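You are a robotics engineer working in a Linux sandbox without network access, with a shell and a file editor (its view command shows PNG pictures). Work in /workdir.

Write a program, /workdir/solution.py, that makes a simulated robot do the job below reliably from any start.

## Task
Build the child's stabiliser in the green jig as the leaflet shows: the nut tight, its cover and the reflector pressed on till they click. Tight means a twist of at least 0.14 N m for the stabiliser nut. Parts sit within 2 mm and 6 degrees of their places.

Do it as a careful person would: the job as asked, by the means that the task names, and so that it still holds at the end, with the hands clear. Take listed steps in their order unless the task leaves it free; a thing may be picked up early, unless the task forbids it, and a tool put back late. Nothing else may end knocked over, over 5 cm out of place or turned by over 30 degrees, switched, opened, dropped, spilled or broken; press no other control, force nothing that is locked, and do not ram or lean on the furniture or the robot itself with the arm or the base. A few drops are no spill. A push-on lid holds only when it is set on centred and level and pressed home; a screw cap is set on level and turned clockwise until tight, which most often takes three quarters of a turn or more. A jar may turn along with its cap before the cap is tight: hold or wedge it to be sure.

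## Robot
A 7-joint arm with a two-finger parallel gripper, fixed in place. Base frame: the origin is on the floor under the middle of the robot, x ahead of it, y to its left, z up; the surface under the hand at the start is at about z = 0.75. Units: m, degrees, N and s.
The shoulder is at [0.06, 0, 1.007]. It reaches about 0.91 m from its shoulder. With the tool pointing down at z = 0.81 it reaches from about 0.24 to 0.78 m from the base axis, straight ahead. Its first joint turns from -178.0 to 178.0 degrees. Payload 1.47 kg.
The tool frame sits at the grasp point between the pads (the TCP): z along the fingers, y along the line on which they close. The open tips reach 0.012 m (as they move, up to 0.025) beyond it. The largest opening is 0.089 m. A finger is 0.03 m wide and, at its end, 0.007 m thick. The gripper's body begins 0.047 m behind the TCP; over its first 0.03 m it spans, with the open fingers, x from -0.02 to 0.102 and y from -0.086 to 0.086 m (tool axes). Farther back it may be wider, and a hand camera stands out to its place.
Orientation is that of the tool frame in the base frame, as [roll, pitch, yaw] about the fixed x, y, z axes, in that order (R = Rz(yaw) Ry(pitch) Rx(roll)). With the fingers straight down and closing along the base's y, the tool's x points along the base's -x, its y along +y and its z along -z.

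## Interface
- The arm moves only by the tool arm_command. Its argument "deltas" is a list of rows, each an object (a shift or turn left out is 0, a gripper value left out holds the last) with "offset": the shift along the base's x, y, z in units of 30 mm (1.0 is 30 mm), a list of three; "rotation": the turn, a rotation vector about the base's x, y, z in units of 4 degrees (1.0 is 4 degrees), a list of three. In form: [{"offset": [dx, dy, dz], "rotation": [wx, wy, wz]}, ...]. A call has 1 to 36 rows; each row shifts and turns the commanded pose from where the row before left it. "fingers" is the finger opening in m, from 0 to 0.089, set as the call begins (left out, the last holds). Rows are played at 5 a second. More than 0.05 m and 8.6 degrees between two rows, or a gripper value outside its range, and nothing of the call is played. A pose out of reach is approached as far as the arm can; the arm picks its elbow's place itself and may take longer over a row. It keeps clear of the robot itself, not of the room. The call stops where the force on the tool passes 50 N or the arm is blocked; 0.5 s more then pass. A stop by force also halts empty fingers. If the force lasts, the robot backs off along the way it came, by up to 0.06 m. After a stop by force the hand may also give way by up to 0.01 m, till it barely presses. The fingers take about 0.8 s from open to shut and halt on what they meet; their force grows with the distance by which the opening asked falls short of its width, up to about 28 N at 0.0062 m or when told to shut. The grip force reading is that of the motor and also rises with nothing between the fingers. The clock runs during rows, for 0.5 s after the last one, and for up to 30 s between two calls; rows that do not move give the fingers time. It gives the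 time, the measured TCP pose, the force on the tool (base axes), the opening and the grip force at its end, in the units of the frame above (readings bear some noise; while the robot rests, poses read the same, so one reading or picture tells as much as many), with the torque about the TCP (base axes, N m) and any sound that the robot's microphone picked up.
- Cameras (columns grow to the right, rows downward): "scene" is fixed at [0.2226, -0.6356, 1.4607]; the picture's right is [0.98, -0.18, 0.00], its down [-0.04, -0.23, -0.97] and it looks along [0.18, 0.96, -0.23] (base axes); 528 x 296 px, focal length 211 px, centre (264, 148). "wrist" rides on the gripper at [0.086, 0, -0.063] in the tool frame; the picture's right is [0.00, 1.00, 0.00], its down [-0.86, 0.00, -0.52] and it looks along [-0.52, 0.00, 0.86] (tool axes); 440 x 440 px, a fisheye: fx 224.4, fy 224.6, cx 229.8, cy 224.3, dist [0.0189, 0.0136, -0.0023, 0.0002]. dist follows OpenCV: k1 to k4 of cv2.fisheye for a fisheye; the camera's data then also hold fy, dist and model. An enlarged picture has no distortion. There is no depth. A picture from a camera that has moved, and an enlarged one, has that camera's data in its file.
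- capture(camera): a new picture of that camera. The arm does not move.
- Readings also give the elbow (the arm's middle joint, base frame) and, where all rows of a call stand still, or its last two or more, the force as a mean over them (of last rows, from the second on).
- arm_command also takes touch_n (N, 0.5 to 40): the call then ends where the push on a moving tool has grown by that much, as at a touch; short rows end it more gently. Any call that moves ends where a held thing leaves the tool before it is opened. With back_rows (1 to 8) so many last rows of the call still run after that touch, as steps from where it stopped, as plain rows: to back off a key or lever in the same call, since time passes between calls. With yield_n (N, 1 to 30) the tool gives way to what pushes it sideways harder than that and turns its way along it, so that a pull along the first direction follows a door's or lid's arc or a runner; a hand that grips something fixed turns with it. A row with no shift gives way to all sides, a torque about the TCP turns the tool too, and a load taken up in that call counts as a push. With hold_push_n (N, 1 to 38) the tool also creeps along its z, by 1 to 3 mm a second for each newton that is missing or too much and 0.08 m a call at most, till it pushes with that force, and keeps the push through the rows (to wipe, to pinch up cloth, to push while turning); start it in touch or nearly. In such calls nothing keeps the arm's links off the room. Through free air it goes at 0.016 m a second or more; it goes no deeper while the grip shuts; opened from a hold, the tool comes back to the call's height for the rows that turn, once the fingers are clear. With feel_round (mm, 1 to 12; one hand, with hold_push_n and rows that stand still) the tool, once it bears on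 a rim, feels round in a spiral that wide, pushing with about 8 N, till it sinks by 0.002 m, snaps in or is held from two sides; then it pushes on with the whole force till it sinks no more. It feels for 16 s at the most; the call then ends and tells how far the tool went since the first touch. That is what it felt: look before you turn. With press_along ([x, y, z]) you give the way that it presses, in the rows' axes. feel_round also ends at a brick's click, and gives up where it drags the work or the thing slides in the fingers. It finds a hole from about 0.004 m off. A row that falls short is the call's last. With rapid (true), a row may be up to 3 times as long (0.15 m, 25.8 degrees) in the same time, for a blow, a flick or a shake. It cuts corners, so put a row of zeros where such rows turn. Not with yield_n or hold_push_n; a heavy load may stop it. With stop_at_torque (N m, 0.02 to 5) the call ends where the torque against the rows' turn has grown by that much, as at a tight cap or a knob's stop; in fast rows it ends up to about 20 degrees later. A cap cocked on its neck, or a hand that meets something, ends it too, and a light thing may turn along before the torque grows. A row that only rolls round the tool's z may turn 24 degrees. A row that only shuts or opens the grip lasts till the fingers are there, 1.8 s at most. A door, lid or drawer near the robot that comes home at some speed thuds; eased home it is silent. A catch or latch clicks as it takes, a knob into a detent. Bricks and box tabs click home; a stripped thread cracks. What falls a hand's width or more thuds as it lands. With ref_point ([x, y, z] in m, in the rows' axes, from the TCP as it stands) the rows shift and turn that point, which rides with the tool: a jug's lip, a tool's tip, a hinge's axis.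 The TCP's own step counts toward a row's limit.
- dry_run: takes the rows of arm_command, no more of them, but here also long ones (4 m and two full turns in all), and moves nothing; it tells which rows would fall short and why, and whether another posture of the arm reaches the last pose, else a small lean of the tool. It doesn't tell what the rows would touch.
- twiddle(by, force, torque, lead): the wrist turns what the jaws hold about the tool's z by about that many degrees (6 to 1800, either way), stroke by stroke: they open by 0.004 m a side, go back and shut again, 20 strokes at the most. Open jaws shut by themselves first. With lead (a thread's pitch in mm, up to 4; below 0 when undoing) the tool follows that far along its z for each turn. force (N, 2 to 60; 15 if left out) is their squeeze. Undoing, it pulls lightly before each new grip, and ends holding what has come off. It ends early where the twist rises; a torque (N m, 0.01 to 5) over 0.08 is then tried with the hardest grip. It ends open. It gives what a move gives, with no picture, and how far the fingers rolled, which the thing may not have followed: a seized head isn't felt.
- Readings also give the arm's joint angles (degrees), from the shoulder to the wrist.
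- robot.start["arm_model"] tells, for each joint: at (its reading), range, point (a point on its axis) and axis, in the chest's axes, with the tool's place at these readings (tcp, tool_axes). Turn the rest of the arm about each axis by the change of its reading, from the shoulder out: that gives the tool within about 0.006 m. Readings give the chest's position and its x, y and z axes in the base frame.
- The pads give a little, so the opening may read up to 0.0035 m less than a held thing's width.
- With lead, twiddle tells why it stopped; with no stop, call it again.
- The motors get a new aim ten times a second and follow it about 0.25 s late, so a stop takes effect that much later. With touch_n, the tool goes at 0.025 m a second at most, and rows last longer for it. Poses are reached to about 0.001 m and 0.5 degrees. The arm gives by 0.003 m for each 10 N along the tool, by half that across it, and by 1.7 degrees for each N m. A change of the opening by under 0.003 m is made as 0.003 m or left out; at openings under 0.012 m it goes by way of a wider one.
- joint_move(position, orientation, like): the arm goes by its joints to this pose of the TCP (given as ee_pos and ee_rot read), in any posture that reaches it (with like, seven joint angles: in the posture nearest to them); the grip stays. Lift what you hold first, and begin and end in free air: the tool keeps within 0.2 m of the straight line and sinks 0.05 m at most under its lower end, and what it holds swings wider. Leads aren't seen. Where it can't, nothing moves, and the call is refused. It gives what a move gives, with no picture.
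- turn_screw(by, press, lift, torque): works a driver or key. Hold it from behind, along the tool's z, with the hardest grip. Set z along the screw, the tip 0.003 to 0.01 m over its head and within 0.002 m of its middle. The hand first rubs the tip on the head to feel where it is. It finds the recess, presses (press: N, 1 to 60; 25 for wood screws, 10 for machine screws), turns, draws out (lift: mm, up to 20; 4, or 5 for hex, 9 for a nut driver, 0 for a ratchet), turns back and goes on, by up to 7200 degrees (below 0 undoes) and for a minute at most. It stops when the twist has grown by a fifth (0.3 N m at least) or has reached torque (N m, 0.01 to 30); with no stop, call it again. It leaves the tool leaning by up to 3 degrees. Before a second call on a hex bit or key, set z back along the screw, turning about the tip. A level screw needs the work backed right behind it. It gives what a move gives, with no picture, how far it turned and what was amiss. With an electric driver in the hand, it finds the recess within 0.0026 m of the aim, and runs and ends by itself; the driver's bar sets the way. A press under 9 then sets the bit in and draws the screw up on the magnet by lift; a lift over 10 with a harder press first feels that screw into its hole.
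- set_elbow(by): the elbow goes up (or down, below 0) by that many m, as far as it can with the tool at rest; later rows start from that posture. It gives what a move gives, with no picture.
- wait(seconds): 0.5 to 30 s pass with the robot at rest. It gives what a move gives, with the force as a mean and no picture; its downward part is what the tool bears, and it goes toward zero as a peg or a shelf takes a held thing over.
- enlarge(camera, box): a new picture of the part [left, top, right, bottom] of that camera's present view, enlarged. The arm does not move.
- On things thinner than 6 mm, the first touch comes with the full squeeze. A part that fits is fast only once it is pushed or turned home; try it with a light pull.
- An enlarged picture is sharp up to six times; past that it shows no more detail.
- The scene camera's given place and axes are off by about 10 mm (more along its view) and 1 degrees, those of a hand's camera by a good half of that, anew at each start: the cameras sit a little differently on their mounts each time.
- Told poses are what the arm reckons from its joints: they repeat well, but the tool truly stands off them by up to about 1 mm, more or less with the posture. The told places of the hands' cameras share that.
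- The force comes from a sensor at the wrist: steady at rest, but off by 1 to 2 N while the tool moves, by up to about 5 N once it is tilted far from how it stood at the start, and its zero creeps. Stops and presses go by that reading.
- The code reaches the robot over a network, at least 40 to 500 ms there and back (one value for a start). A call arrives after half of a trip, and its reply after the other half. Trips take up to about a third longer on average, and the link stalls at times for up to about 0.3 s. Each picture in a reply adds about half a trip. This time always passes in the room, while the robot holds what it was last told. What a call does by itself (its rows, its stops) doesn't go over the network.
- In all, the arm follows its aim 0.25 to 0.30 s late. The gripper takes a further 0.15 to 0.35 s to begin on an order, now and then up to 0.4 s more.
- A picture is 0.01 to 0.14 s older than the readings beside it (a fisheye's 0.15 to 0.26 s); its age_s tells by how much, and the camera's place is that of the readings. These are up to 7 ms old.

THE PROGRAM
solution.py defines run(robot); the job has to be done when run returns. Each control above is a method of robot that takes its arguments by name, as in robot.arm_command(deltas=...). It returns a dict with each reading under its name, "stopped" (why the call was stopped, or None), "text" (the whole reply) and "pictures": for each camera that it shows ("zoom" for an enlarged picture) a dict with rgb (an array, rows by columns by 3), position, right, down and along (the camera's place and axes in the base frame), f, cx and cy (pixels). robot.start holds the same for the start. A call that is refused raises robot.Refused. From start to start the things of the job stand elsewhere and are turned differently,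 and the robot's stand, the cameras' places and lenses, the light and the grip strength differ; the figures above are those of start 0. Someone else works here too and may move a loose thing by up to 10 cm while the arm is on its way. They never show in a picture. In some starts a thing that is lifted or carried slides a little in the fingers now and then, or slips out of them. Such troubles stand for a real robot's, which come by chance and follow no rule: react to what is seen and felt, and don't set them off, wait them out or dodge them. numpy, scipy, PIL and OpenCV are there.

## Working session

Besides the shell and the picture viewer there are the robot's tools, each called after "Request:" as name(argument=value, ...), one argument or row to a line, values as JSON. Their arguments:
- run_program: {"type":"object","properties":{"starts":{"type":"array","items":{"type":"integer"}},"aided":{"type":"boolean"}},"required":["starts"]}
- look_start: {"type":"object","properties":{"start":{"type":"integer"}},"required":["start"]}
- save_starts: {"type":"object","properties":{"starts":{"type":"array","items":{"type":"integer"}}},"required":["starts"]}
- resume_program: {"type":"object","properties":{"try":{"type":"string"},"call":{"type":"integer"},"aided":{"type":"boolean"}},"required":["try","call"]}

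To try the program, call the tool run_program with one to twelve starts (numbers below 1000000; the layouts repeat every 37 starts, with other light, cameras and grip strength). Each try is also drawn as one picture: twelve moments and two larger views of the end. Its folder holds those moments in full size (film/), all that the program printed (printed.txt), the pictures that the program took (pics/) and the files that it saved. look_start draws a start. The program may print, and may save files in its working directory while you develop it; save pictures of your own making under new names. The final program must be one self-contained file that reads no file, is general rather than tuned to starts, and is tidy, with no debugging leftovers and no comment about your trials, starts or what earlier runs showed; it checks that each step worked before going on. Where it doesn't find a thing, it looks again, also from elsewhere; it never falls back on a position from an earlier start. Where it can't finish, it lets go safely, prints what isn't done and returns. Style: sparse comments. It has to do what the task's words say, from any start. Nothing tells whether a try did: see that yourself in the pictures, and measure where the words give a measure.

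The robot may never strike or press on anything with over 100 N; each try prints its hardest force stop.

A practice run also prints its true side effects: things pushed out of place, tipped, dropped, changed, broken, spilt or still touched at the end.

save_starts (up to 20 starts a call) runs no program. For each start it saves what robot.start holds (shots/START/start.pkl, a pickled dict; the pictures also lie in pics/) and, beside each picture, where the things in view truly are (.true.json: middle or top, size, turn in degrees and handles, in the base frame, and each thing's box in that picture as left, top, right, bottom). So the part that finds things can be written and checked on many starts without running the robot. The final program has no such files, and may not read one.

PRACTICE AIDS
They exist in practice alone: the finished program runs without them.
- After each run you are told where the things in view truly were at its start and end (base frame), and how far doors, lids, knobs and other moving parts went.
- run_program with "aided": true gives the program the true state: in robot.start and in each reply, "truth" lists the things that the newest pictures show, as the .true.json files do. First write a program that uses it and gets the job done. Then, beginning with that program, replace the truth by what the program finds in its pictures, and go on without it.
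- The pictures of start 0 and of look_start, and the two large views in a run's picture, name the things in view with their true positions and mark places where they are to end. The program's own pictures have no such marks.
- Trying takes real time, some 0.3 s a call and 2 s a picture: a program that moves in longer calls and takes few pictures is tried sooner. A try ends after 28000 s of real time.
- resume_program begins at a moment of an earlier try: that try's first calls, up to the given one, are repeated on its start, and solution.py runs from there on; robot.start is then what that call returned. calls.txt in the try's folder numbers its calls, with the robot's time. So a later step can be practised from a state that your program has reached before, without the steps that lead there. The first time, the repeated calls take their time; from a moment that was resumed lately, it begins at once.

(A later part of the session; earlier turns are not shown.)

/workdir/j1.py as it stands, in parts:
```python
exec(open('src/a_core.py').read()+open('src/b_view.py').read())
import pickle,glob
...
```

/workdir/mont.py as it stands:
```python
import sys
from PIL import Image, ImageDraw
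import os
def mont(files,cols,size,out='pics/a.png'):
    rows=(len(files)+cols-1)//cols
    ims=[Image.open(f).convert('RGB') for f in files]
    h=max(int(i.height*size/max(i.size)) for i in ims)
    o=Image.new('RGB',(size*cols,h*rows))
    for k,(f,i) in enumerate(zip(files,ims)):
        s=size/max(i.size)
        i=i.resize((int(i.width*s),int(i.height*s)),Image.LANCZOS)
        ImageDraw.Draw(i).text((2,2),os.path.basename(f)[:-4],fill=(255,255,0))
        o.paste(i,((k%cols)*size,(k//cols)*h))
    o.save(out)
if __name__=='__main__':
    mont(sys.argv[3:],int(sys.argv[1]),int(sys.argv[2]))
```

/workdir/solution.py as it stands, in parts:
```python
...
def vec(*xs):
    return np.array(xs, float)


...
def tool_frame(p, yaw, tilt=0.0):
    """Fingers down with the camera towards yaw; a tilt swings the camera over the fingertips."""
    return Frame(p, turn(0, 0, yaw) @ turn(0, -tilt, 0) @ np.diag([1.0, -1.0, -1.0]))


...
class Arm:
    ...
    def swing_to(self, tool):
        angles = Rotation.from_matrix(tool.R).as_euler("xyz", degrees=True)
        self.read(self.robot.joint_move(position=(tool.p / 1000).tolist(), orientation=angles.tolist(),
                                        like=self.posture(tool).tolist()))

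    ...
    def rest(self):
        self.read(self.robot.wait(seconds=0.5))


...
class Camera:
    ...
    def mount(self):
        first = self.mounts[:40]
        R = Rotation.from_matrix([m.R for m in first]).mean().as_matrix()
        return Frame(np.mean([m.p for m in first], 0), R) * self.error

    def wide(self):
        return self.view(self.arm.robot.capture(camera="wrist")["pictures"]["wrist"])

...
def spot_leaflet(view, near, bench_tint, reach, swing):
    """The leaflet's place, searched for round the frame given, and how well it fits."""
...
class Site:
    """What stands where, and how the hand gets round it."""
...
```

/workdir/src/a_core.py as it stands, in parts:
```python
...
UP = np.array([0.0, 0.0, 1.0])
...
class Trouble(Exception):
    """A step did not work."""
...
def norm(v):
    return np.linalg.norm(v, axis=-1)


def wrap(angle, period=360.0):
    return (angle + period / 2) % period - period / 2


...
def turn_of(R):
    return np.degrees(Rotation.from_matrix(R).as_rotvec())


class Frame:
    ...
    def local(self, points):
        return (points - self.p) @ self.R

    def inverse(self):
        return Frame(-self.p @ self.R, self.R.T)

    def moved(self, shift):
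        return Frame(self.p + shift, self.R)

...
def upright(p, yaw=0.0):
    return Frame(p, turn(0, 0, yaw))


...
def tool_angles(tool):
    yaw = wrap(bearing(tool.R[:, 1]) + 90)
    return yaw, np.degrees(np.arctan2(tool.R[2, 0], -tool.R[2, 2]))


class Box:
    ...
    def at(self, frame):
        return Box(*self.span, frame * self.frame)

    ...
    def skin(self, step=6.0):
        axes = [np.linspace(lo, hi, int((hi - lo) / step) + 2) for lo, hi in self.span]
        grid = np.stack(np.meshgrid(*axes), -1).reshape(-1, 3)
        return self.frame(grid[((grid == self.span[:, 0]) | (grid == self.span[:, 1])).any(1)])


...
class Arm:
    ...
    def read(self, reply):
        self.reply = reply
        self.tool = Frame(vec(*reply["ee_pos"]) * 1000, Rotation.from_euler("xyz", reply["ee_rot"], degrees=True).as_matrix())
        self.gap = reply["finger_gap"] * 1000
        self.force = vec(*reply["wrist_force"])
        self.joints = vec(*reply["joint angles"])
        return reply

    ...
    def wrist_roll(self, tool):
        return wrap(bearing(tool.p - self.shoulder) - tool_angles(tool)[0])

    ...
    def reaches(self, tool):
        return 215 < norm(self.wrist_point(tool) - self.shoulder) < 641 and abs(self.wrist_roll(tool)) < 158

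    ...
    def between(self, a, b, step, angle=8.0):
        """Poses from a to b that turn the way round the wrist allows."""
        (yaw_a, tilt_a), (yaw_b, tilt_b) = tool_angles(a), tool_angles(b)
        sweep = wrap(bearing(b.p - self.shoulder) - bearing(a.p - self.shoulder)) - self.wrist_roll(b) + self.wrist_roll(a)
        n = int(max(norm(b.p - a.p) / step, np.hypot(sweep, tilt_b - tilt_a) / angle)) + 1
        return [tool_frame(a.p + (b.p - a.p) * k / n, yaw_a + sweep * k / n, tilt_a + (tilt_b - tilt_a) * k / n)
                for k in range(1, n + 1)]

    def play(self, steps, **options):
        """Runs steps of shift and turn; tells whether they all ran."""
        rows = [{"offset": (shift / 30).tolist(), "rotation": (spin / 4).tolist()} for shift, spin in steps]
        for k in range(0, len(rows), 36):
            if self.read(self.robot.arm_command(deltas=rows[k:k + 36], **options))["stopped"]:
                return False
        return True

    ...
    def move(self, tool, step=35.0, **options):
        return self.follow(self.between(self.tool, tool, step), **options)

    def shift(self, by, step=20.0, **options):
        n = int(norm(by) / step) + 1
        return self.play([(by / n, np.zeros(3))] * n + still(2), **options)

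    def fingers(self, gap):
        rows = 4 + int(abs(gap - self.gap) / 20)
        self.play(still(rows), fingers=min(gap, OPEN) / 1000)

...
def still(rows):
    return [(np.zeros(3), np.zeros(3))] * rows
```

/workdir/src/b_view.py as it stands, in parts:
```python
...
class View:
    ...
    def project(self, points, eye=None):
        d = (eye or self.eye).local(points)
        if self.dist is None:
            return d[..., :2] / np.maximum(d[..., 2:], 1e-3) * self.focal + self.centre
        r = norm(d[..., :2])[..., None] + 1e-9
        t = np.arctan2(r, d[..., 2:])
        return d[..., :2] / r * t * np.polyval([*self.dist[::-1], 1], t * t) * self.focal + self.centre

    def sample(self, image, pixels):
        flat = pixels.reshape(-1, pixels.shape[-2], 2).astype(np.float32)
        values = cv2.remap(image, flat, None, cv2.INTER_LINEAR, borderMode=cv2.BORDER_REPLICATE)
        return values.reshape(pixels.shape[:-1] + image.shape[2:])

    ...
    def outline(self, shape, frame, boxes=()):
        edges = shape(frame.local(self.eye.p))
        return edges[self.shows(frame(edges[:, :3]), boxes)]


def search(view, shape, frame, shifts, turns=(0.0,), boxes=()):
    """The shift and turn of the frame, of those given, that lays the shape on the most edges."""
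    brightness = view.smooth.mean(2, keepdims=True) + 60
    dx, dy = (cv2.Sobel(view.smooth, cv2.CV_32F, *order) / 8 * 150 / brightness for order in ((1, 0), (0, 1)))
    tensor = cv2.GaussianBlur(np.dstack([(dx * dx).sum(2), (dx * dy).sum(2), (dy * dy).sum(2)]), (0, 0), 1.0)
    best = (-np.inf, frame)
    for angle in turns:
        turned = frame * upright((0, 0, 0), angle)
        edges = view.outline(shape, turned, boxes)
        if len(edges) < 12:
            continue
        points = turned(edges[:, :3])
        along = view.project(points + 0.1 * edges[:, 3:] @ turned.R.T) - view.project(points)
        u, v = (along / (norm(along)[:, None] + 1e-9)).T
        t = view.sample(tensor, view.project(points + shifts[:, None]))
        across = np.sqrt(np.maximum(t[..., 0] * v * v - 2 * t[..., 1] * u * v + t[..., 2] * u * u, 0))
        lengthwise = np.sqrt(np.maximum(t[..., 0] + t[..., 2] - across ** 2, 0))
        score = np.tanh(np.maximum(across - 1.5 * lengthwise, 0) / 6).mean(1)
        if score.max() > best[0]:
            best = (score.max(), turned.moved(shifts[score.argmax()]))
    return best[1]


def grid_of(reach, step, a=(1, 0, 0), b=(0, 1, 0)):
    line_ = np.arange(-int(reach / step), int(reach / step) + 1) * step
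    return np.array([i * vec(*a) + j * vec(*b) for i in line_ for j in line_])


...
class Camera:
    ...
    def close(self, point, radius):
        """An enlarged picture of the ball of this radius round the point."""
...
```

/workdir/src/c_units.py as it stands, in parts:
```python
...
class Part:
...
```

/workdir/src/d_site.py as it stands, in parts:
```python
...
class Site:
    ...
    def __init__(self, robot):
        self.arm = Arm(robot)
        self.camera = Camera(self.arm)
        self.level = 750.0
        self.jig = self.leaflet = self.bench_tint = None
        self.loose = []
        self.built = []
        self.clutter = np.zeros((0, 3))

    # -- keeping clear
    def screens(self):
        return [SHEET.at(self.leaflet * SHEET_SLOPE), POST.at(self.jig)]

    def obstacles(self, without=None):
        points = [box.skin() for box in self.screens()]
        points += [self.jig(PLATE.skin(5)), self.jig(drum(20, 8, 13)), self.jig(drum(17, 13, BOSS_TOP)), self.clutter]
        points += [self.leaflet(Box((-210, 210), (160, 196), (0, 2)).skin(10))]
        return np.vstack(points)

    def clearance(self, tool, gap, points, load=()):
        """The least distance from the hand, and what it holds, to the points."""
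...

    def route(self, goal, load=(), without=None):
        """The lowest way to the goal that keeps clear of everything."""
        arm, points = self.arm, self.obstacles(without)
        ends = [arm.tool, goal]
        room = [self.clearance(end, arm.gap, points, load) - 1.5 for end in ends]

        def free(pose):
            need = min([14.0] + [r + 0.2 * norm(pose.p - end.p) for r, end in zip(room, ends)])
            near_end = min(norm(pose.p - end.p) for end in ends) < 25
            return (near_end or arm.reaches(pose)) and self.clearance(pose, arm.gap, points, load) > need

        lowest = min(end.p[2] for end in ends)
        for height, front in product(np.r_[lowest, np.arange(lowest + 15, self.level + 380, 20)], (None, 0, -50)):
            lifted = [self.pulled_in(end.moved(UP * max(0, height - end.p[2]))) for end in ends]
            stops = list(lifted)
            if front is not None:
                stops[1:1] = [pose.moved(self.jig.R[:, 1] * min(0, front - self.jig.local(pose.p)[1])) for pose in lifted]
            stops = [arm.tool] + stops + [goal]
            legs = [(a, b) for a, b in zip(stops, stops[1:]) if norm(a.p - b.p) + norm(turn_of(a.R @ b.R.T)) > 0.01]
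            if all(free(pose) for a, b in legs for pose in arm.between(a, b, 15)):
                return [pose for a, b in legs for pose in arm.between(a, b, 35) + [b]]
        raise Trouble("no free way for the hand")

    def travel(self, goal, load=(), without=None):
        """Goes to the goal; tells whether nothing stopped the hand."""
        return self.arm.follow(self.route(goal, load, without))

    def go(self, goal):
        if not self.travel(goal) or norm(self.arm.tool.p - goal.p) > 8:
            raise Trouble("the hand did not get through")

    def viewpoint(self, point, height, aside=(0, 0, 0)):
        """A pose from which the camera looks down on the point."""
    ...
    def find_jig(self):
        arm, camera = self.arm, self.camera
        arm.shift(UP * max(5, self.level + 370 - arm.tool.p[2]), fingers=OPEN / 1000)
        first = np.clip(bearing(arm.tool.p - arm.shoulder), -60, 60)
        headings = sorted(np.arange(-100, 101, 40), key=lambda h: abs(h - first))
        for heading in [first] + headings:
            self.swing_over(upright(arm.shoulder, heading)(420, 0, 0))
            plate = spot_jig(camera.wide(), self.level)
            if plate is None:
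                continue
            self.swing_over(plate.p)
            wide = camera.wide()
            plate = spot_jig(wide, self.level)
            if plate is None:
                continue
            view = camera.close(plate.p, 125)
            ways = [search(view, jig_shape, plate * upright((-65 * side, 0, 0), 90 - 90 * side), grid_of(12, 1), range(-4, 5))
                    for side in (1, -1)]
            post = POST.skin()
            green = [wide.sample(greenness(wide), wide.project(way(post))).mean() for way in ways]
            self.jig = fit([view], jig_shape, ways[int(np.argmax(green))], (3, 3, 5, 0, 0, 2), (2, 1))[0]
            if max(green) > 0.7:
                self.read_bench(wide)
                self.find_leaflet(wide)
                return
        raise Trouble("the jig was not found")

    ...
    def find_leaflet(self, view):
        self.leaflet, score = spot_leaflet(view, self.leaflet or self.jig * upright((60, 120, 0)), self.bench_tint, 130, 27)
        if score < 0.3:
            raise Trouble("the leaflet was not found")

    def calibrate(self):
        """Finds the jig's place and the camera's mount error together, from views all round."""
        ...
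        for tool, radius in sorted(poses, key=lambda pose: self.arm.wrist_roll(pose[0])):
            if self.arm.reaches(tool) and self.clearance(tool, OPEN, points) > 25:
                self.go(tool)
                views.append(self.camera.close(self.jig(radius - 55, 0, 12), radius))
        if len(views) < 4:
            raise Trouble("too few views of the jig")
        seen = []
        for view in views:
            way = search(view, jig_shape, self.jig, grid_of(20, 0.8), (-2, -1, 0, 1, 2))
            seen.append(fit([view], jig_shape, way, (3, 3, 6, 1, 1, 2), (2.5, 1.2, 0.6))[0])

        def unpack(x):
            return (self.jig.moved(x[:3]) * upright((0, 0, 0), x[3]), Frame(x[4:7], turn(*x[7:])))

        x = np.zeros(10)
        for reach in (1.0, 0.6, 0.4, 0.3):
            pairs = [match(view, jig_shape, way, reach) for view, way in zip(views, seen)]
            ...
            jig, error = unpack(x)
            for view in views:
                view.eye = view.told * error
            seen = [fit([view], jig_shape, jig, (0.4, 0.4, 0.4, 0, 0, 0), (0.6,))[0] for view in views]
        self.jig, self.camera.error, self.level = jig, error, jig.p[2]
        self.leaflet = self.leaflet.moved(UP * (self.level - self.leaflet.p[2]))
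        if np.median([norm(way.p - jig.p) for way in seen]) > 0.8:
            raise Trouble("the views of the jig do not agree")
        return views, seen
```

View /workdir/pics/a.png

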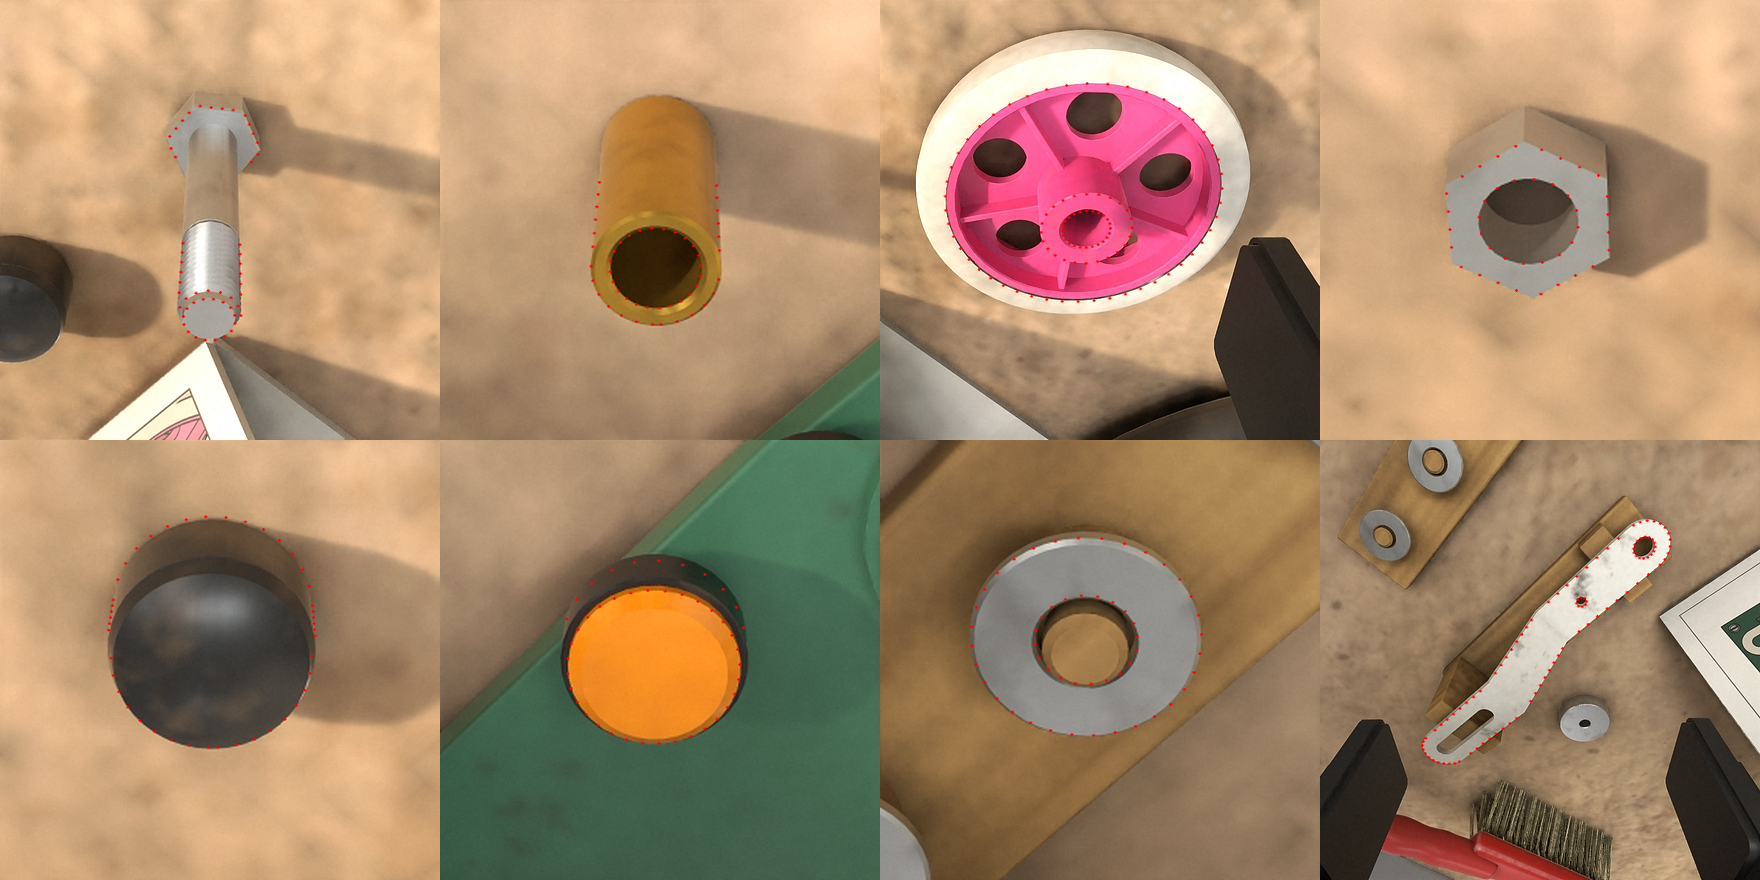

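```bash
cd /workdir && python3 - <<'EOF'
s=open('src/a_core.py').read()
s=s.replace('''                for k in range(1, n + 1)]
''','''                for k in range(1, n)] + [b]
''')
open('src/a_core.py','w').write(s)
s=open('src/b_view.py').read()
a=s.index("def search("); b=s.index("def grid_of")
s=s[:a]+'''def search(view, shape, frames, shifts, boxes=()):
    """Of the frames, each with any of the shifts, the one that lays the shape on the most edges."""
    brightness = view.smooth.mean(2, keepdims=True) + 60
    dx, dy = (cv2.Sobel(view.smooth, cv2.CV_32F, *order) / 8 * 150 / brightness for order in ((1, 0), (0, 1)))
    tensor = cv2.GaussianBlur(np.dstack([(dx * dx).sum(2), (dx * dy).sum(2), (dy * dy).sum(2)]), (0, 0), 1.0)
    best = (-np.inf, frames[0])
    for frame in frames:
        edges = view.outline(shape, frame, boxes)
        if len(edges) < 12:
            continue
        points = frame(edges[:, :3])
        along = view.project(points + 0.1 * edges[:, 3:] @ frame.R.T) - view.project(points)
        u, v = (along / (norm(along)[:, None] + 1e-9)).T
        t = view.sample(tensor, view.project(points + shifts[:, None]))
        across = np.sqrt(np.maximum(t[..., 0] * v * v - 2 * t[..., 1] * u * v + t[..., 2] * u * u, 0))
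        lengthwise = np.sqrt(np.maximum(t[..., 0] + t[..., 2] - across ** 2, 0))
        score = np.tanh(np.maximum(across - 1.5 * lengthwise, 0) / 6).mean(1)
        if score.max() > best[0]:
            best = (score.max(), frame.moved(shifts[score.argmax()]))
    return best[1]


def spins(frame, angles):
    return [frame * upright((0, 0, 0), angle) for angle in angles]


'''+s[b:]
open('src/b_view.py','w').write(s)
s=open('src/d_site.py').read()
s=s.replace("search(view, jig_shape, plate * upright((-65 * side, 0, 0), 90 - 90 * side), grid_of(12, 1), range(-4, 5))","search(view, jig_shape, spins(plate * upright((-63 * side, 0, 0), 90 - 90 * side), range(-4, 5)), grid_of(12, 1))")
s=s.replace("search(view, jig_shape, self.jig, grid_of(20, 0.8), (-2, -1, 0, 1, 2))","search(view, jig_shape, spins(self.jig, range(-2, 3)), grid_of(20, 0.8))")
s=s.replace('''        self.leaflet, score = spot_leaflet(view, self.leaflet or self.jig * upright((60, 120, 0)), self.bench_tint, 130, 27)
        if score < 0.3:
''','''        self.leaflet = spot_leaflet(view, self.leaflet or self.jig * upright((60, 120, 0)), self.bench_tint, 130, 27)
        if self.leaflet is None:
''')
s=s.replace("        return views, seen\n","")
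s=s.replace('''        return np.vstack(points)

    def clearance''','''        points += [part.points() for part in self.loose + self.built if part not in without]
        points += [box.skin() for box in self.rests]
        return np.vstack(points)

    def clearance''')
s=s.replace("def obstacles(self, without=None)","def obstacles(self, without=())").replace("load=(), without=None","load=(), without=()")
s=s.replace("        self.built = []\n","        self.built = []\n        self.rests = []\n")
s=s.replace("for pose in arm.between(a, b, 35) + [b]]","for pose in arm.between(a, b, 35)]")
open('src/d_site.py','w').write(s)
EOF
cat > src/f_hand.py <<'EOF'
# ---------------------------------------------------------------- picking and placing

class Hand(Site):
    def __init__(self, robot):
        super().__init__(robot)
        self.held = self.grip = None

    def look_at(self, part):
        return self.camera.close(part.middle, max(part.kind.radius, part.kind.height / 2) * 1.1 + 9)

    def measure(self, part):
        kind = part.kind
        self.go(self.viewpoint(part.middle, 170))
        view = self.look_at(part)
        angles = {0: (0,), 60: range(0, 60, 4), 360: np.arange(-3, 3.1, 0.5)}[kind.period]
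        frame = search(view, kind.shape, spins(part.frame, angles), grid_of(6, 0.3), self.screens())
        part.frame, support = fit([view], kind.shape, frame, (2, 2, 0.3, 0, 0, 3 * bool(kind.period)), boxes=self.screens())
        return view

    def plan_pick(self, part, tilts):
        kind, arm, points = part.kind, self.arm, self.obstacles([part])
        yaws = {NUT: range(30, 360, 60), LEG: (180,)}.get(kind, range(0, 360, 10))
        options = []
        for tilt, yaw, spare in product(tilts, yaws, (14, 7)):
            hold = kind.hold(yaw, tilt)
            tool = part.frame * hold
            if arm.reaches(tool) and arm.reaches(tool.moved(UP * 60)):
                room = min(self.clearance(tool.moved(UP * up), kind.width + spare, points) for up in (0, 20, 40))
                if room > 1:
                    options.append((3 * min(room, 10) + spare / 2 - abs(tilt) / 2 - abs(arm.wrist_roll(tool) + 60) / 50, yaw, tilt, spare))
        if not options:
            return None
        _, yaw, tilt, spare = max(options)
        return kind.hold(yaw, tilt), kind.width + spare

    def lower(self, goal, touch, stages=(0,)):
        for above in stages:
            if not self.arm.move(goal.moved(UP * above), step=4.0 if above else 1.5, touch_n=touch):
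                return False
        return True

    def pick(self, part):
        kind, arm = part.kind, self.arm
        above = self.measure(part)
        hold, gap = self.plan_pick(part, kind.tilts)
        arm.fingers(gap)
        self.go((part.frame * hold).moved(UP * (kind.height - kind.low + 18)))
        part.frame, support = fit([above, self.look_at(part)], kind.shape, part.frame, (2, 2, 0.5, 0, 0, 3 * bool(kind.period)), boxes=self.screens())
        if not self.lower(part.frame * hold, 5, (5, 0)):
            raise Trouble("the fingers met something")
        before = arm.tool
        arm.fingers(0)
        off = (before.local(part.frame(kind.grip)) - hold.local(kind.grip)) * (1, 0, 1)
        print(kind.name, 'gap', round(arm.gap, 1), 'off', off, 'angles', np.round(tool_angles(arm.tool)), 'F', arm.force, 'y', before.local(part.frame(kind.grip))[1].round(2))
        self.loose.remove(part)
        self.held, self.grip = part, hold.inverse().moved(off)
        self.regauge()
        arm.shift(UP * 20, step=5)

    def regauge(self):
        part, kind, tool = self.held, self.held.kind, self.arm.tool
        part.frame = tool * self.grip
        view = self.look_at(part)
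        axis, y = part.frame.R[:, 2], tool.R[:, 1]
        axes = np.c_[np.cross(y, axis), y, axis]
        for slack in ((1, 0.5, 0, 0, 0, 0), (2, 0.3, 2, 0, 3, 3 * (kind is BOLT))):
            frame, support = fit([view], kind.shape, part.frame, slack, axes=axes)
            print('   in hand', (frame.p - part.frame.p) @ axes, turn_of(frame.R @ part.frame.R.T) @ axes, round(support, 2), end='')
        print()
        return view

    def load(self):
        return [box.at(self.grip) for box in self.held.kind.boxes]

    def tool_for(self, frame):
        return frame * self.grip.inverse()

    def best_spin(self, seat, rise):
        kind, arm, points = self.held.kind, self.arm, self.obstacles(self.built)
        options = []
        for frame in spins(seat, range(0, 360, kind.period or 10)):
            tools = [self.tool_for(frame.moved(UP * up)) for up in (0, rise / 2, rise)]
            if all(arm.reaches(tool) for tool in tools):
                room = min(self.clearance(tool.moved(UP * 10), arm.gap + 12, points) for tool in tools)
                options.append((min(room, 10) - abs(wrap(tool_angles(tools[0])[0] - self.jig.yaw - 180)) / 60, len(options), frame))
        return max(options)[2]

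    def carry(self, frame):
        return self.travel(self.tool_for(frame), self.load())

    def height(self):
        return (self.arm.tool * self.grip).p[2] - self.level

    def release(self, spare=10):
        part, arm = self.held, self.arm
        part.frame = arm.tool * self.grip
        arm.fingers(part.kind.width + spare)
        self.held = None
        return part
EOF
cat > dev.py <<'EOF'

import pickle,time
np.set_printoptions(precision=2,suppress=True,linewidth=190)
_fit=fit; _n=[0]
def _draw(view,pts,img):
    for p in view.project(pts):
        if np.isfinite(p).all() and abs(p).max()<5000: cv2.circle(img,(int(round(p[0]*8)),int(round(p[1]*8))),6,(255,0,0),-1,cv2.LINE_AA,3)
def fit(views,shape,frame,*a,**k):
    F,s=_fit(views,shape,frame,*a,**k)
    if shape not in (jig_shape,sheet_shape):
        v=views[-1]; img=v.rgb.copy(); _draw(v,F(v.outline(shape,F)[::2,:3]),img); _n[0]+=1
        cv2.imwrite(f'o{_n[0]:03d}_{shape.__name__[:-6]}_{int(s*100)}.jpg',img[...,::-1])
    return F,s
def dump(v): return dict(rgb=v.rgb,told=(v.told.p,v.told.R),eye=(v.eye.p,v.eye.R),tool=(v.tool.p,v.tool.R),gap=v.gap,focal=v.focal,centre=v.centre,dist=v.dist)
NAMES={'stabiliser axle bolt':BOLT,'stabiliser washer':WASHER,'brass wheel bush':BUSH,'pink stabiliser wheel':WHEEL,'white stabiliser leg':LEG,'stabiliser nut':NUT,'black nut cover':COVER,'round orange reflector':REFLECTOR}
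def true_parts(s,robot):
    T={}
    for u,v in ((-250,20),(30,-30),(300,-10)):
        s.go(s.viewpoint(s.jig(u,v,0),380))
        r=robot.capture(camera='wrist')
        if u==30: s.find_leaflet(s.camera.view(r['pictures']['wrist']))
        for x in r['truth']: T[(x['name'],round(x['centre'][0],2),round(x['centre'][1],2))]=x
    for x in T.values():
        if x['name'] in NAMES:
            k=NAMES[x['name']]; F=upright((x['centre'][0]*1e3,x['centre'][1]*1e3,x['foot_top_z'][0]*1e3-750+s.level),x['yaw'])
            if k is LEG: F=F*Frame((-76,0,0)); s.rests+=[b.at(F) for b in LEG_REST]
            if k is WASHER: s.rests+=[b.at(F) for b in PEG_BOARD]
            s.loose.append(Part(k,F))
EOF
cat > t7.py <<'EOF'
def run(robot):
    s=Hand(robot); arm=s.arm
    s.find_jig(); s.calibrate(); true_parts(s,robot)
    get=lambda k:[p for p in s.loose if p.kind is k][0]
    def rep(t): print('  ',t,'foot',s.jig.local((arm.tool*s.grip).p),'F',arm.force,arm.reply['stopped'],[l for l in arm.reply['text'].split('\n') if 'sound' in l.lower() or 'click' in l])
    s.pick(get(BOLT))
    seat=s.best_spin(s.jig*Frame((0,0,12)),30)
    s.carry(seat.moved(UP*22)); s.regauge()
    s.lower(s.tool_for(seat.moved(UP*8)),4,(4,0)); rep('above')
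    s.lower(s.tool_for(seat.moved(-UP*4)),4); rep('in')
    if s.height()>16:
        arm.play(still(8),hold_push_n=8,feel_round=3,press_along=[0,0,-1]); rep('felt'); print(arm.reply['text'])
    s.regauge()
    p=s.release(); s.built.append(p); arm.shift(UP*60)
    s.measure(p); print('bolt at',s.jig.local(p.frame.p),wrap(p.frame.yaw-s.jig.yaw,60))
    for k,z,stop in ((WASHER,18.4,2.5),(BUSH,20.9,0),(WHEEL,20.9,0),(WASHER,54.9,1.5),(LEG,57.4,0),(WASHER,61.4,2.5)):
        s.pick(get(k))
        seat=s.best_spin(s.jig*Frame((0,0,z)),90-z)
        s.carry(seat.moved(UP*(92-z))); v=s.regauge()
        s.lower(s.tool_for(seat.moved(UP*(79-z))),4,(4,0)); rep('above')
        s.lower(s.tool_for(seat.moved(UP*(stop or -2))),4); rep('in')
        s.regauge()
        p=s.release(); p.frame=seat; s.built.append(p); arm.shift(UP*(100-z))
    s.pick(get(NUT))
    z=77; seat=s.best_spin(s.jig*Frame((0,0,z)),20)
    s.carry(seat.moved(UP*15)); v=s.regauge()
    s.lower(s.tool_for(seat.moved(UP*2)),4,(4,0)); rep('above')
    s.lower(s.tool_for(seat.moved(UP*-14)),4); rep('in')
    s.regauge()
EOF
cat src/[a-f]_*.py dev.py t7.py > solution.py
```

```text
(no output)
```

Request:
run_program(
  starts=[4],
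  aided=true,
)

```text
start 4: the program ran to its end; ended at 361 s after 174 calls; force stops 0; side effects: stab nut is still touched; picture: runs/012_start4/film.png
truly, at the start (base frame, m): stabiliser axle bolt middle [0.217, 0.735, 0.782], turned -33.0 degrees; stabiliser washer middle [0.596, 0.212, 0.771], turned -43.0 degrees; brass wheel bush middle [0.332, 0.538, 0.767], turned -13.0 degrees; pink stabiliser wheel middle [0.281, 0.638, 0.766], turned -132.0 degrees; stabiliser washer middle [0.629, 0.181, 0.771], turned -43.0 degrees; white stabiliser leg middle [0.646, 0.278, 0.79], turned -42.0 degrees; stabiliser washer middle [0.661, 0.15, 0.771], turned -43.0 degrees; stabiliser nut middle [0.334, 0.462, 0.754], turned -31.0 degrees; black nut cover middle [0.426, 0.343, 0.759], turned 152.0 degrees; washer peg board middle [0.629, 0.181, 0.762], turned -43.0 degrees
truly, at the end (base frame, m): stabiliser axle bolt middle [0.397, 0.474, 0.767], turned 36.0 degrees; brass wheel bush middle [0.368, 0.471, 0.762], turned 6.0 degrees; pink stabiliser wheel middle [0.422, 0.454, 0.798], turned -126.0 degrees; stabiliser washer middle [0.425, 0.454, 0.815], turned -11.0 degrees; white stabiliser leg middle [0.48, 0.398, 0.832], turned -46.0 degrees; stabiliser washer middle [0.425, 0.453, 0.822], turned 15.0 degrees; stabiliser nut middle [0.425, 0.454, 0.827], turned -105.0 degrees; black nut cover middle [0.426, 0.343, 0.759], turned 152.0 degrees; stabiliser leaflet middle [0.592, 0.535, 0.883], turned -45.0 degrees; leg rest middle [0.642, 0.282, 0.778], turned -42.0 degrees; reflector rest middle [0.743, 0.29, 0.756], turned -45.0 degrees
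   in hand [1.33 0.29 0.  ] [0. 0. 0.] 0.84   in hand [-1.14  0.43  1.62] [-0.   -3.41  0.  ] 0.67
   in hand [-0.07  0.43 -0.  ] [0. 0. 0.] 0.49   in hand [0.44 0.32 0.57] [ 0.   -4.57  0.  ] 0.66
   above foot [-0.18  0.26 79.26] F [-0.2  0.7  0.5] None []
   in foot [-0.47  0.73 66.95] F [-0.1  0.4  1.3] stopped in row 12: the force on the tool changed by as much as was asked; the commanded pose now lies on the row's line, as far along as the tool got []
   in hand [ 1.25  0.68 -0.  ] [0. 0. 0.] 0.93   in hand [-0.93  0.52  1.35] [-0.   -3.64 -0.  ] 0.8
leg gap 25.6 off [ 0.39  0.   -0.67] angles [138.   0.] F [-0.2  0.2  0.9] y 0.14
   in hand [ 0.5   0.54 -0.  ] [0. 0. 0.] 0.54   in hand [ 0.65  0.45 -0.43] [-0.   -0.66  0.  ] 0.63
   in hand [0.24 0.51 0.  ] [0. 0. 0.] 0.67   in hand [ 0.39  0.47 -0.34] [-0.   -0.41 -0.  ] 0.65
   above foot [ 0.27  1.06 79.14] F [ 0.1  0.4 -0.6] None []
   in foot [-0.14 -0.08 67.95] F [0.  0.5 0.7] stopped in row 11: the force on the tool changed by as much as was asked; the commanded pose now lies on the row's line, as far along as the tool got []
   in hand [ 0.33  0.43 -0.  ] [0. 0. 0.] 0.5   in hand [ 0.66  0.3  -0.7 ] [-0.   -0.69 -0.  ] 0.62
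washer gap 24.8 off [0.27 0.   0.02] angles [77.  0.] F [-0.1  0.3  1.1] y 0.43
   in hand [-0.39  0.54 -0.  ] [0. 0. 0.] 0.82   in hand [-0.9   0.52  0.51] [0.   0.15 0.  ] 0.81
   in hand [ 0.04  0.15 -0.  ] [0. 0. 0.] 0.95   in hand [ 0.15  0.14 -0.1 ] [ 0.   -0.17  0.  ] 0.96
   above foot [ 0.25  0.84 79.61] F [-0.1  0.2  0.4] None []
   in foot [-0.45  0.56 72.51] F [0.  0.3 1.7] stopped in row 8: the force on the tool changed by as much as was asked; the commanded pose now lies on the row's line, as far along as the tool got []
   in hand [0.3  0.26 0.  ] [0. 0. 0.] 0.98   in hand [-0.07  0.23  0.38] [-0.    0.08 -0.  ] 0.93
nut gap 16.7 off [ 0.21 -0.   -0.59] angles [179.   0.] F [-0.3  0.4  0.7] y -0.09
   in hand [ 0.36  0.06 -0.  ] [0. 0. 0.] 0.96   in hand [-0.26  0.08  0.7 ] [ 0.   -0.96 -0.  ] 0.97
   in hand [-0.44  0.31  0.  ] [0. 0. 0.] 0.96   in hand [-0.88  0.33  0.5 ] [ 0.   -0.71 -0.  ] 0.96
   above foot [-0.   -0.25 79.31] F [-0.4  0.2  0.5] None []
   in foot [-0.07  0.79 72.81] F [-0.5  0.4  1.4] stopped in row 7: the force on the tool changed by as much as was asked; the commanded pose now lies on the row's line, as far along as the tool got []
   in hand [-0.05  0.07 -0.  ] [0. 0. 0.] 0.96   in hand [-0.53  0.07  0.52] [-0.   -0.59 -0.  ] 0.96
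```

```bash
cd /workdir && head -60 runs/012_start4/printed.txt | cut -c1-260 | head -48; ls runs/012_start4/*.jpg | wc -l; python3 mont.py 6 300 $(ls runs/012_start4/o0*.jpg | sed -n '1,2p;4p;6p;8,9p;10,11p;13p;15p;17,19p;21p;23p;25,27p;29p;31p;33p;37p;39p;41p')
```

```text
bolt gap 10.1 off [-0.02  0.    0.09] angles [85. 10.] F [0.4 0.1 0.1] y 0.42
   in hand [0.   0.15 0.  ] [0. 0. 0.] 0.78   in hand [-0.24  0.11 -0.4 ] [0.   0.61 1.19] 0.84
   in hand [ 0.13  0.74 -0.  ] [0. 0. 0.] 0.11   in hand [0.63 0.1  0.25] [-0.   -0.48  0.1 ] 0.15
   above foot [-0.71  0.17 30.54] F [ 0.  -0.2 -0.1] stopped in row 3: the force on the tool changed by as much as was asked; the commanded pose now lies on the row's line, as far along as the tool got []
   in foot [ 0.14  0.31 24.24] F [ 0.   0.1 -0.4] stopped in row 8: the force on the tool changed by as much as was asked; the commanded pose now lies on the row's line, as far along as the tool got []
   felt foot [ -4.33   2.81 -17.75] F [-2.4 -2.4  8.6] None []
time: 101.2
ee_pos: [0.4252, 0.4564, 0.7951]
ee_rot: [179.9, -10.3, 134.4]
wrist_force: [-2.4, -2.4, 8.6]
mean force: [-0.17, 0.23, 6.37]
ft_torque: [-0.1, -0.04, -0.04]
finger_gap: 0.0092
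grasp_force: 28.2
joint angles: [26.8, 36.3, 24.8, 100.7, -5.8, 45.1, -83.2]
elbow: [0.2393, 0.115, 1.2148]
joints allow a turn about the tool's z of: [290.0, -120.0]
the tool went since the first touch: [-0.0008, 0.0034, -0.0032]
chest position: [-0.0002, -0.0004, 1.007]
chest axes: [[1.0, 0.0, 0.0002], [0.0, 1.0, 0.0002], [-0.0002, -0.0002, 1.0]]
   in hand [-0.61  0.4  -0.  ] [0. 0. 0.] 0.21   in hand [-0.17  0.21  0.02] [-0.   -0.34  0.4 ] 0.16
bolt at [ -0.27  -2.48 -17.75] -0.07017237355813677
washer gap 24.5 off [-0.08 -0.    0.17] angles [107.  -0.] F [ 0.  -0.1  0.4] y -0.12
   in hand [-0.5   0.31  0.  ] [0. 0. 0.] 0.73   in hand [ 0.83  0.32 -1.06] [0.   1.55 0.  ] 0.77
   in hand [-0.86  0.39  0.  ] [0. 0. 0.] 0.96   in hand [ 0.16  0.36 -0.99] [-0.   -0.47  0.  ] 0.98
   above foot [-1.23  0.48 79.26] F [0.  0.2 0. ] None []
   in foot [-0.49  0.67 28.06] F [0.  0.6 1.4] stopped in row 36: the force on the tool changed by as much as was asked; the commanded pose now lies on the row's line, as far along as the tool got []
   in hand [ 0.15  0.65 -0.  ] [0. 0. 0.] 0.67   in hand [ 0.04  0.64 -0.45] [-0.    2.62  0.  ] 0.92
bush gap 14.8 off [-0.25 -0.    0.08] angles [127.  -0.] F [0.1 0.  0.7] y -0.37
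   in hand [ 0.06  0.38 -0.  ] [0. 0. 0.] 1.0   in hand [ 0.06  0.36 -0.17] [0.   0.43 0.  ] 1.0
   in hand [0.18 0.73 0.  ] [0. 0. 0.] 0.98   in hand [ 0.21  0.7  -0.08] [-0.    0.13  0.  ] 0.98
   above foot [ 0.09  0.28 78.76] F [0.  0.1 0.1] None []
   in foot [ 0.3   0.43 35.46] F [-0.4 -0.3  1.7] stopped in row 32: the force on the tool changed by as much as was asked; the commanded pose now lies on the row's line, as far along as the tool got []
   in hand [-0.1   0.53  0.  ] [0. 0. 0.] 0.98   in hand [-0.    0.51 -0.19] [-0.   0.3  0. ] 0.98
wheel gap 29.5 off [-0.07 -0.   -0.15] angles [128.  -0.] F [-0.4 -0.2  0.9] y -0.62
   in hand [ 0.15  0.35 -0.  ] [0. 0. 0.] 0.88   in hand [-0.04  0.36  0.21] [0.   0.07 0.  ] 0.88
   in hand [-0.06  0.8   0.  ] [0. 0. 0.] 0.9   in hand [-0.15  0.8   0.12] [-0.   -0.01  0.  ] 0.91
   above foot [ 0.64 -0.3  78.8 ] F [ 0.   0.2 -0.4] None []
   in foot [-0.18 -0.4  31.7 ] F [-0.5 -0.1  1. ] stopped in row 33: the force on the tool changed by as much as was asked; the commanded pose now lies on the row's line, as far along as the tool got []
   in hand [ 0.29  0.53 -0.  ] [0. 0. 0.] 0.9   in hand [0.09 0.54 0.24] [-0.    0.02  0.  ] 0.92
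washer gap 23.9 off [ 0.58 -0.    0.28] angles [107.  -0.] F [0.  0.4 0.6] y -0.23
   in hand [1.33 0.29 0.  ] [0. 0. 0.] 0.84   in hand [-1.14  0.43  1.62] [-0.   -3.41  0.  ] 0.67
   in hand [-0.07  0.43 -0.  ] [0. 0. 0.] 0.49   in hand [0.44 0.32 0.57] [ 0.   -4.57  0.  ] 0.66
   above foot [-0.18  0.26 79.26] F [-0.2  0.7  0.5] None []
   in foot [-0.47  0.73 66.95] F [-0.1  0.4  1.3] stopped in row 12: the force on the tool changed by as much as was asked; the commanded pose now lies on the row's line, as far along as the tool got []
   in hand [ 1.25  0.68 -0.  ] [0. 0. 0.] 0.93   in hand [-0.93  0.52  1.35] [-0.   -3.64 -0.  ] 0.8
leg gap 25.6 off [ 0.39  0.   -0.67] angles [138.   0.] F [-0.2  0.2  0.9] y 0.14
   in hand [ 0.5   0.54 -0.  ] [0. 0. 0.] 0.54   in hand [ 0.65  0.45 -0.43] [-0.   -0.66  0.  ] 0.63
65
```

View /workdir/pics/a.png

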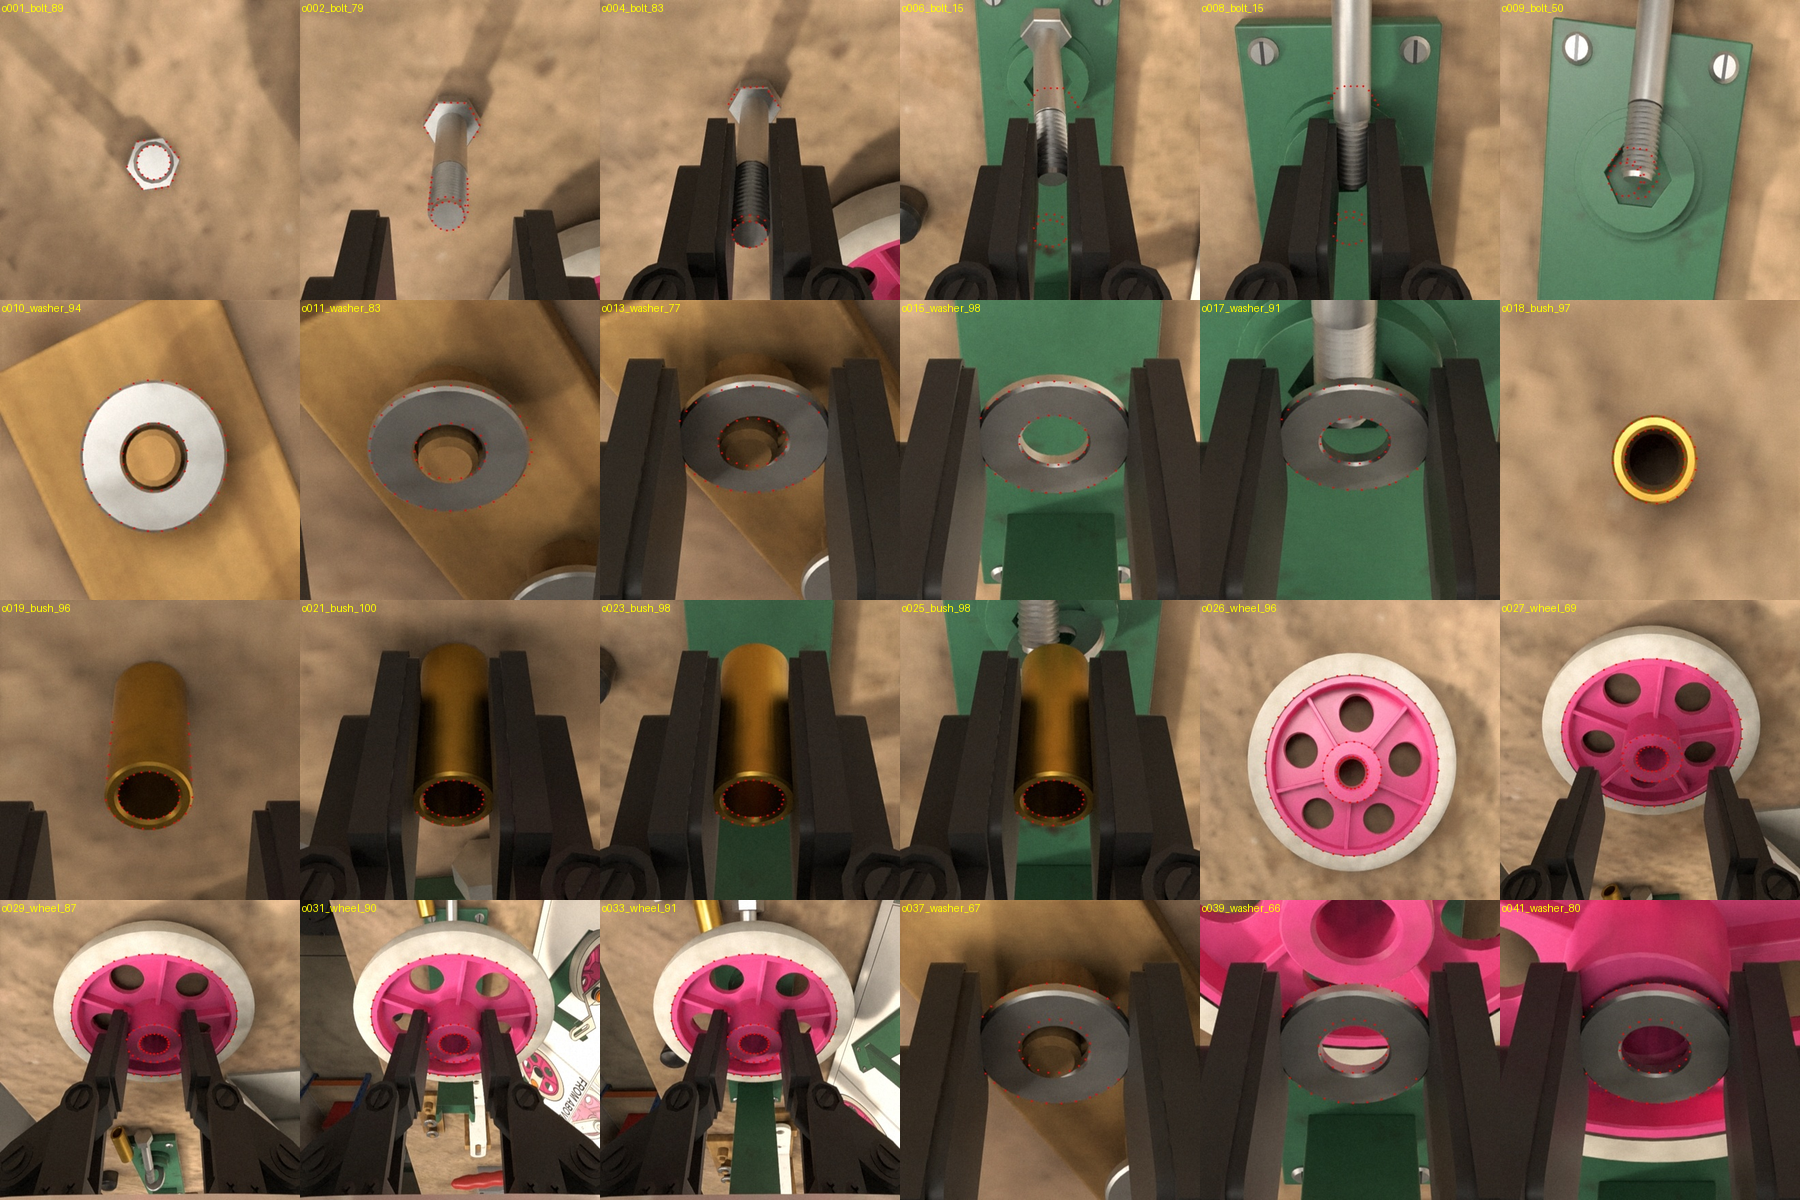

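```bash
cd /workdir && sed -n '38,66p' runs/012_start4/calls.txt | tr '\n' ';'; ls runs/012_start4/film runs/012_start4/pics | head -70 | tr '\n' ' '; python3 - <<'EOF'
import json,glob
for f in sorted(glob.glob('/workdir/runs/012_start4/pics/0[45]*_zoom.json')): print(f[-13:],json.load(open(f))['position'])
EOF
```

```text
38 69.3 s arm_command;39 69.4 s enlarge;40 71.6 s arm_command;41 76.5 s arm_command;42 76.7 s enlarge;43 78.1 s arm_command;44 80.4 s arm_command;45 101.2 s arm_command;46 101.3 s enlarge;47 104.2 s arm_command;48 106.1 s arm_command;49 107.7 s arm_command;50 107.8 s enlarge;51 113.0 s arm_command;52 113.2 s enlarge;53 117.0 s arm_command;54 118.7 s arm_command;55 118.8 s enlarge;56 120.8 s arm_command;57 122.5 s arm_command;58 124.7 s arm_command;59 124.9 s enlarge;60 127.1 s arm_command;61 133.6 s arm_command;62 133.8 s enlarge;63 135.7 s arm_command;64 137.3 s arm_command;65 145.4 s arm_command;66 145.6 s enlarge;runs/012_start4/film: 00_0s.png 01_16s.png 02_33s.png 03_54s.png 04_77s.png 05_117s.png 06_162s.png 07_192s.png 08_229s.png 09_269s.png 10_324s.png 11_361s.png  runs/012_start4/pics: 000_scene.json 000_scene.png 000_wrist.json 000_wrist.png 005_wrist.json 005_wrist.png 008_wrist.json 008_wrist.png 009_zoom.json 009_zoom.png 013_zoom.json 013_zoom.png 015_zoom.json 015_zoom.png 018_zoom.json 018_zoom.png 020_zoom.json 020_zoom.png 023_zoom.json 023_zoom.png 025_zoom.json 025_zoom.png 028_zoom.json 028_zoom.png 030_zoom.json 030_zoom.png 033_wrist.json 033_wrist.png 035_wrist.json 035_wrist.png 038_wrist.json 038_wrist.png 041_zoom.json 041_zoom.png 045_zoom.json 045_zoom.png 050_zoom.json 050_zoom.png 054_zoom.json 054_zoom.png 059_zoom.json 059_zoom.png 064_zoom.json 064_zoom.png 066_zoom.json 066_zoom.png 070_zoom.json 070_zoom.png 075_zoom.json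 075_zoom.png 079_zoom.json 079_zoom.png 084_zoom.json 084_zoom.png 088_zoom.json 041_zoom.json [0.2149, 0.7365, 0.9489]
045_zoom.json [0.222, 0.8064, 0.9395]
050_zoom.json [0.2242, 0.8073, 0.8901]
054_zoom.json [0.3744, 0.5046, 0.9244]
059_zoom.json [0.374, 0.5091, 0.8729]
```

```bash
cd /workdir && cat > t8.py <<'EOF'
def run(robot):
    s=Site(robot); arm=s.arm; cam=s.camera
    arm.shift(UP*5)
    arm.swing_to(tool_frame(vec(425,453,1050),135,0)); arm.rest()
    arm.shift(UP*-150)
    T=[]
    for k in range(4):
        arm.shift(UP*(3 if k%2 else -3)); cam.wide()
    cmd=np.zeros(3)
    def told():
        v=cam.wide(); return v.told*cam.mount.inverse()
    t0=told()
    def step(d,st=1.5,**kw):
        nonlocal cmd
        d=vec(*d); arm.shift(d,step=st,**kw); cmd=cmd+d; t=told()
        print(d,'err',t.p-t0.p-cmd,turn_of(t.R@t0.R.T),'ee-cam',arm.tool.p-t.p,turn_of(arm.tool.R@t.R.T),list(kw))
    for k in range(5): step((0,0,-4))
    for k in range(5): step((0,0,-4),touch_n=4)
    step((0,0,40),10)
    for d in ((.5,0,-3),(.5,0,-3),(0,.5,-3),(0,.5,-3),(-.3,0,-2),(0,-.3,-2),(0,0,-1),(0,0,-1),(0,0,-1)): step(d)
    step((0,0,20),10)
    for d in ((0,0,-8),(0,0,-8),(0,0,16),(0,0,-16),(0,0,16),(0,0,-16)): step(d,8)
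EOF
cat src/[a-f]_*.py dev.py t8.py > solution.py
```

```text
(no output)
```

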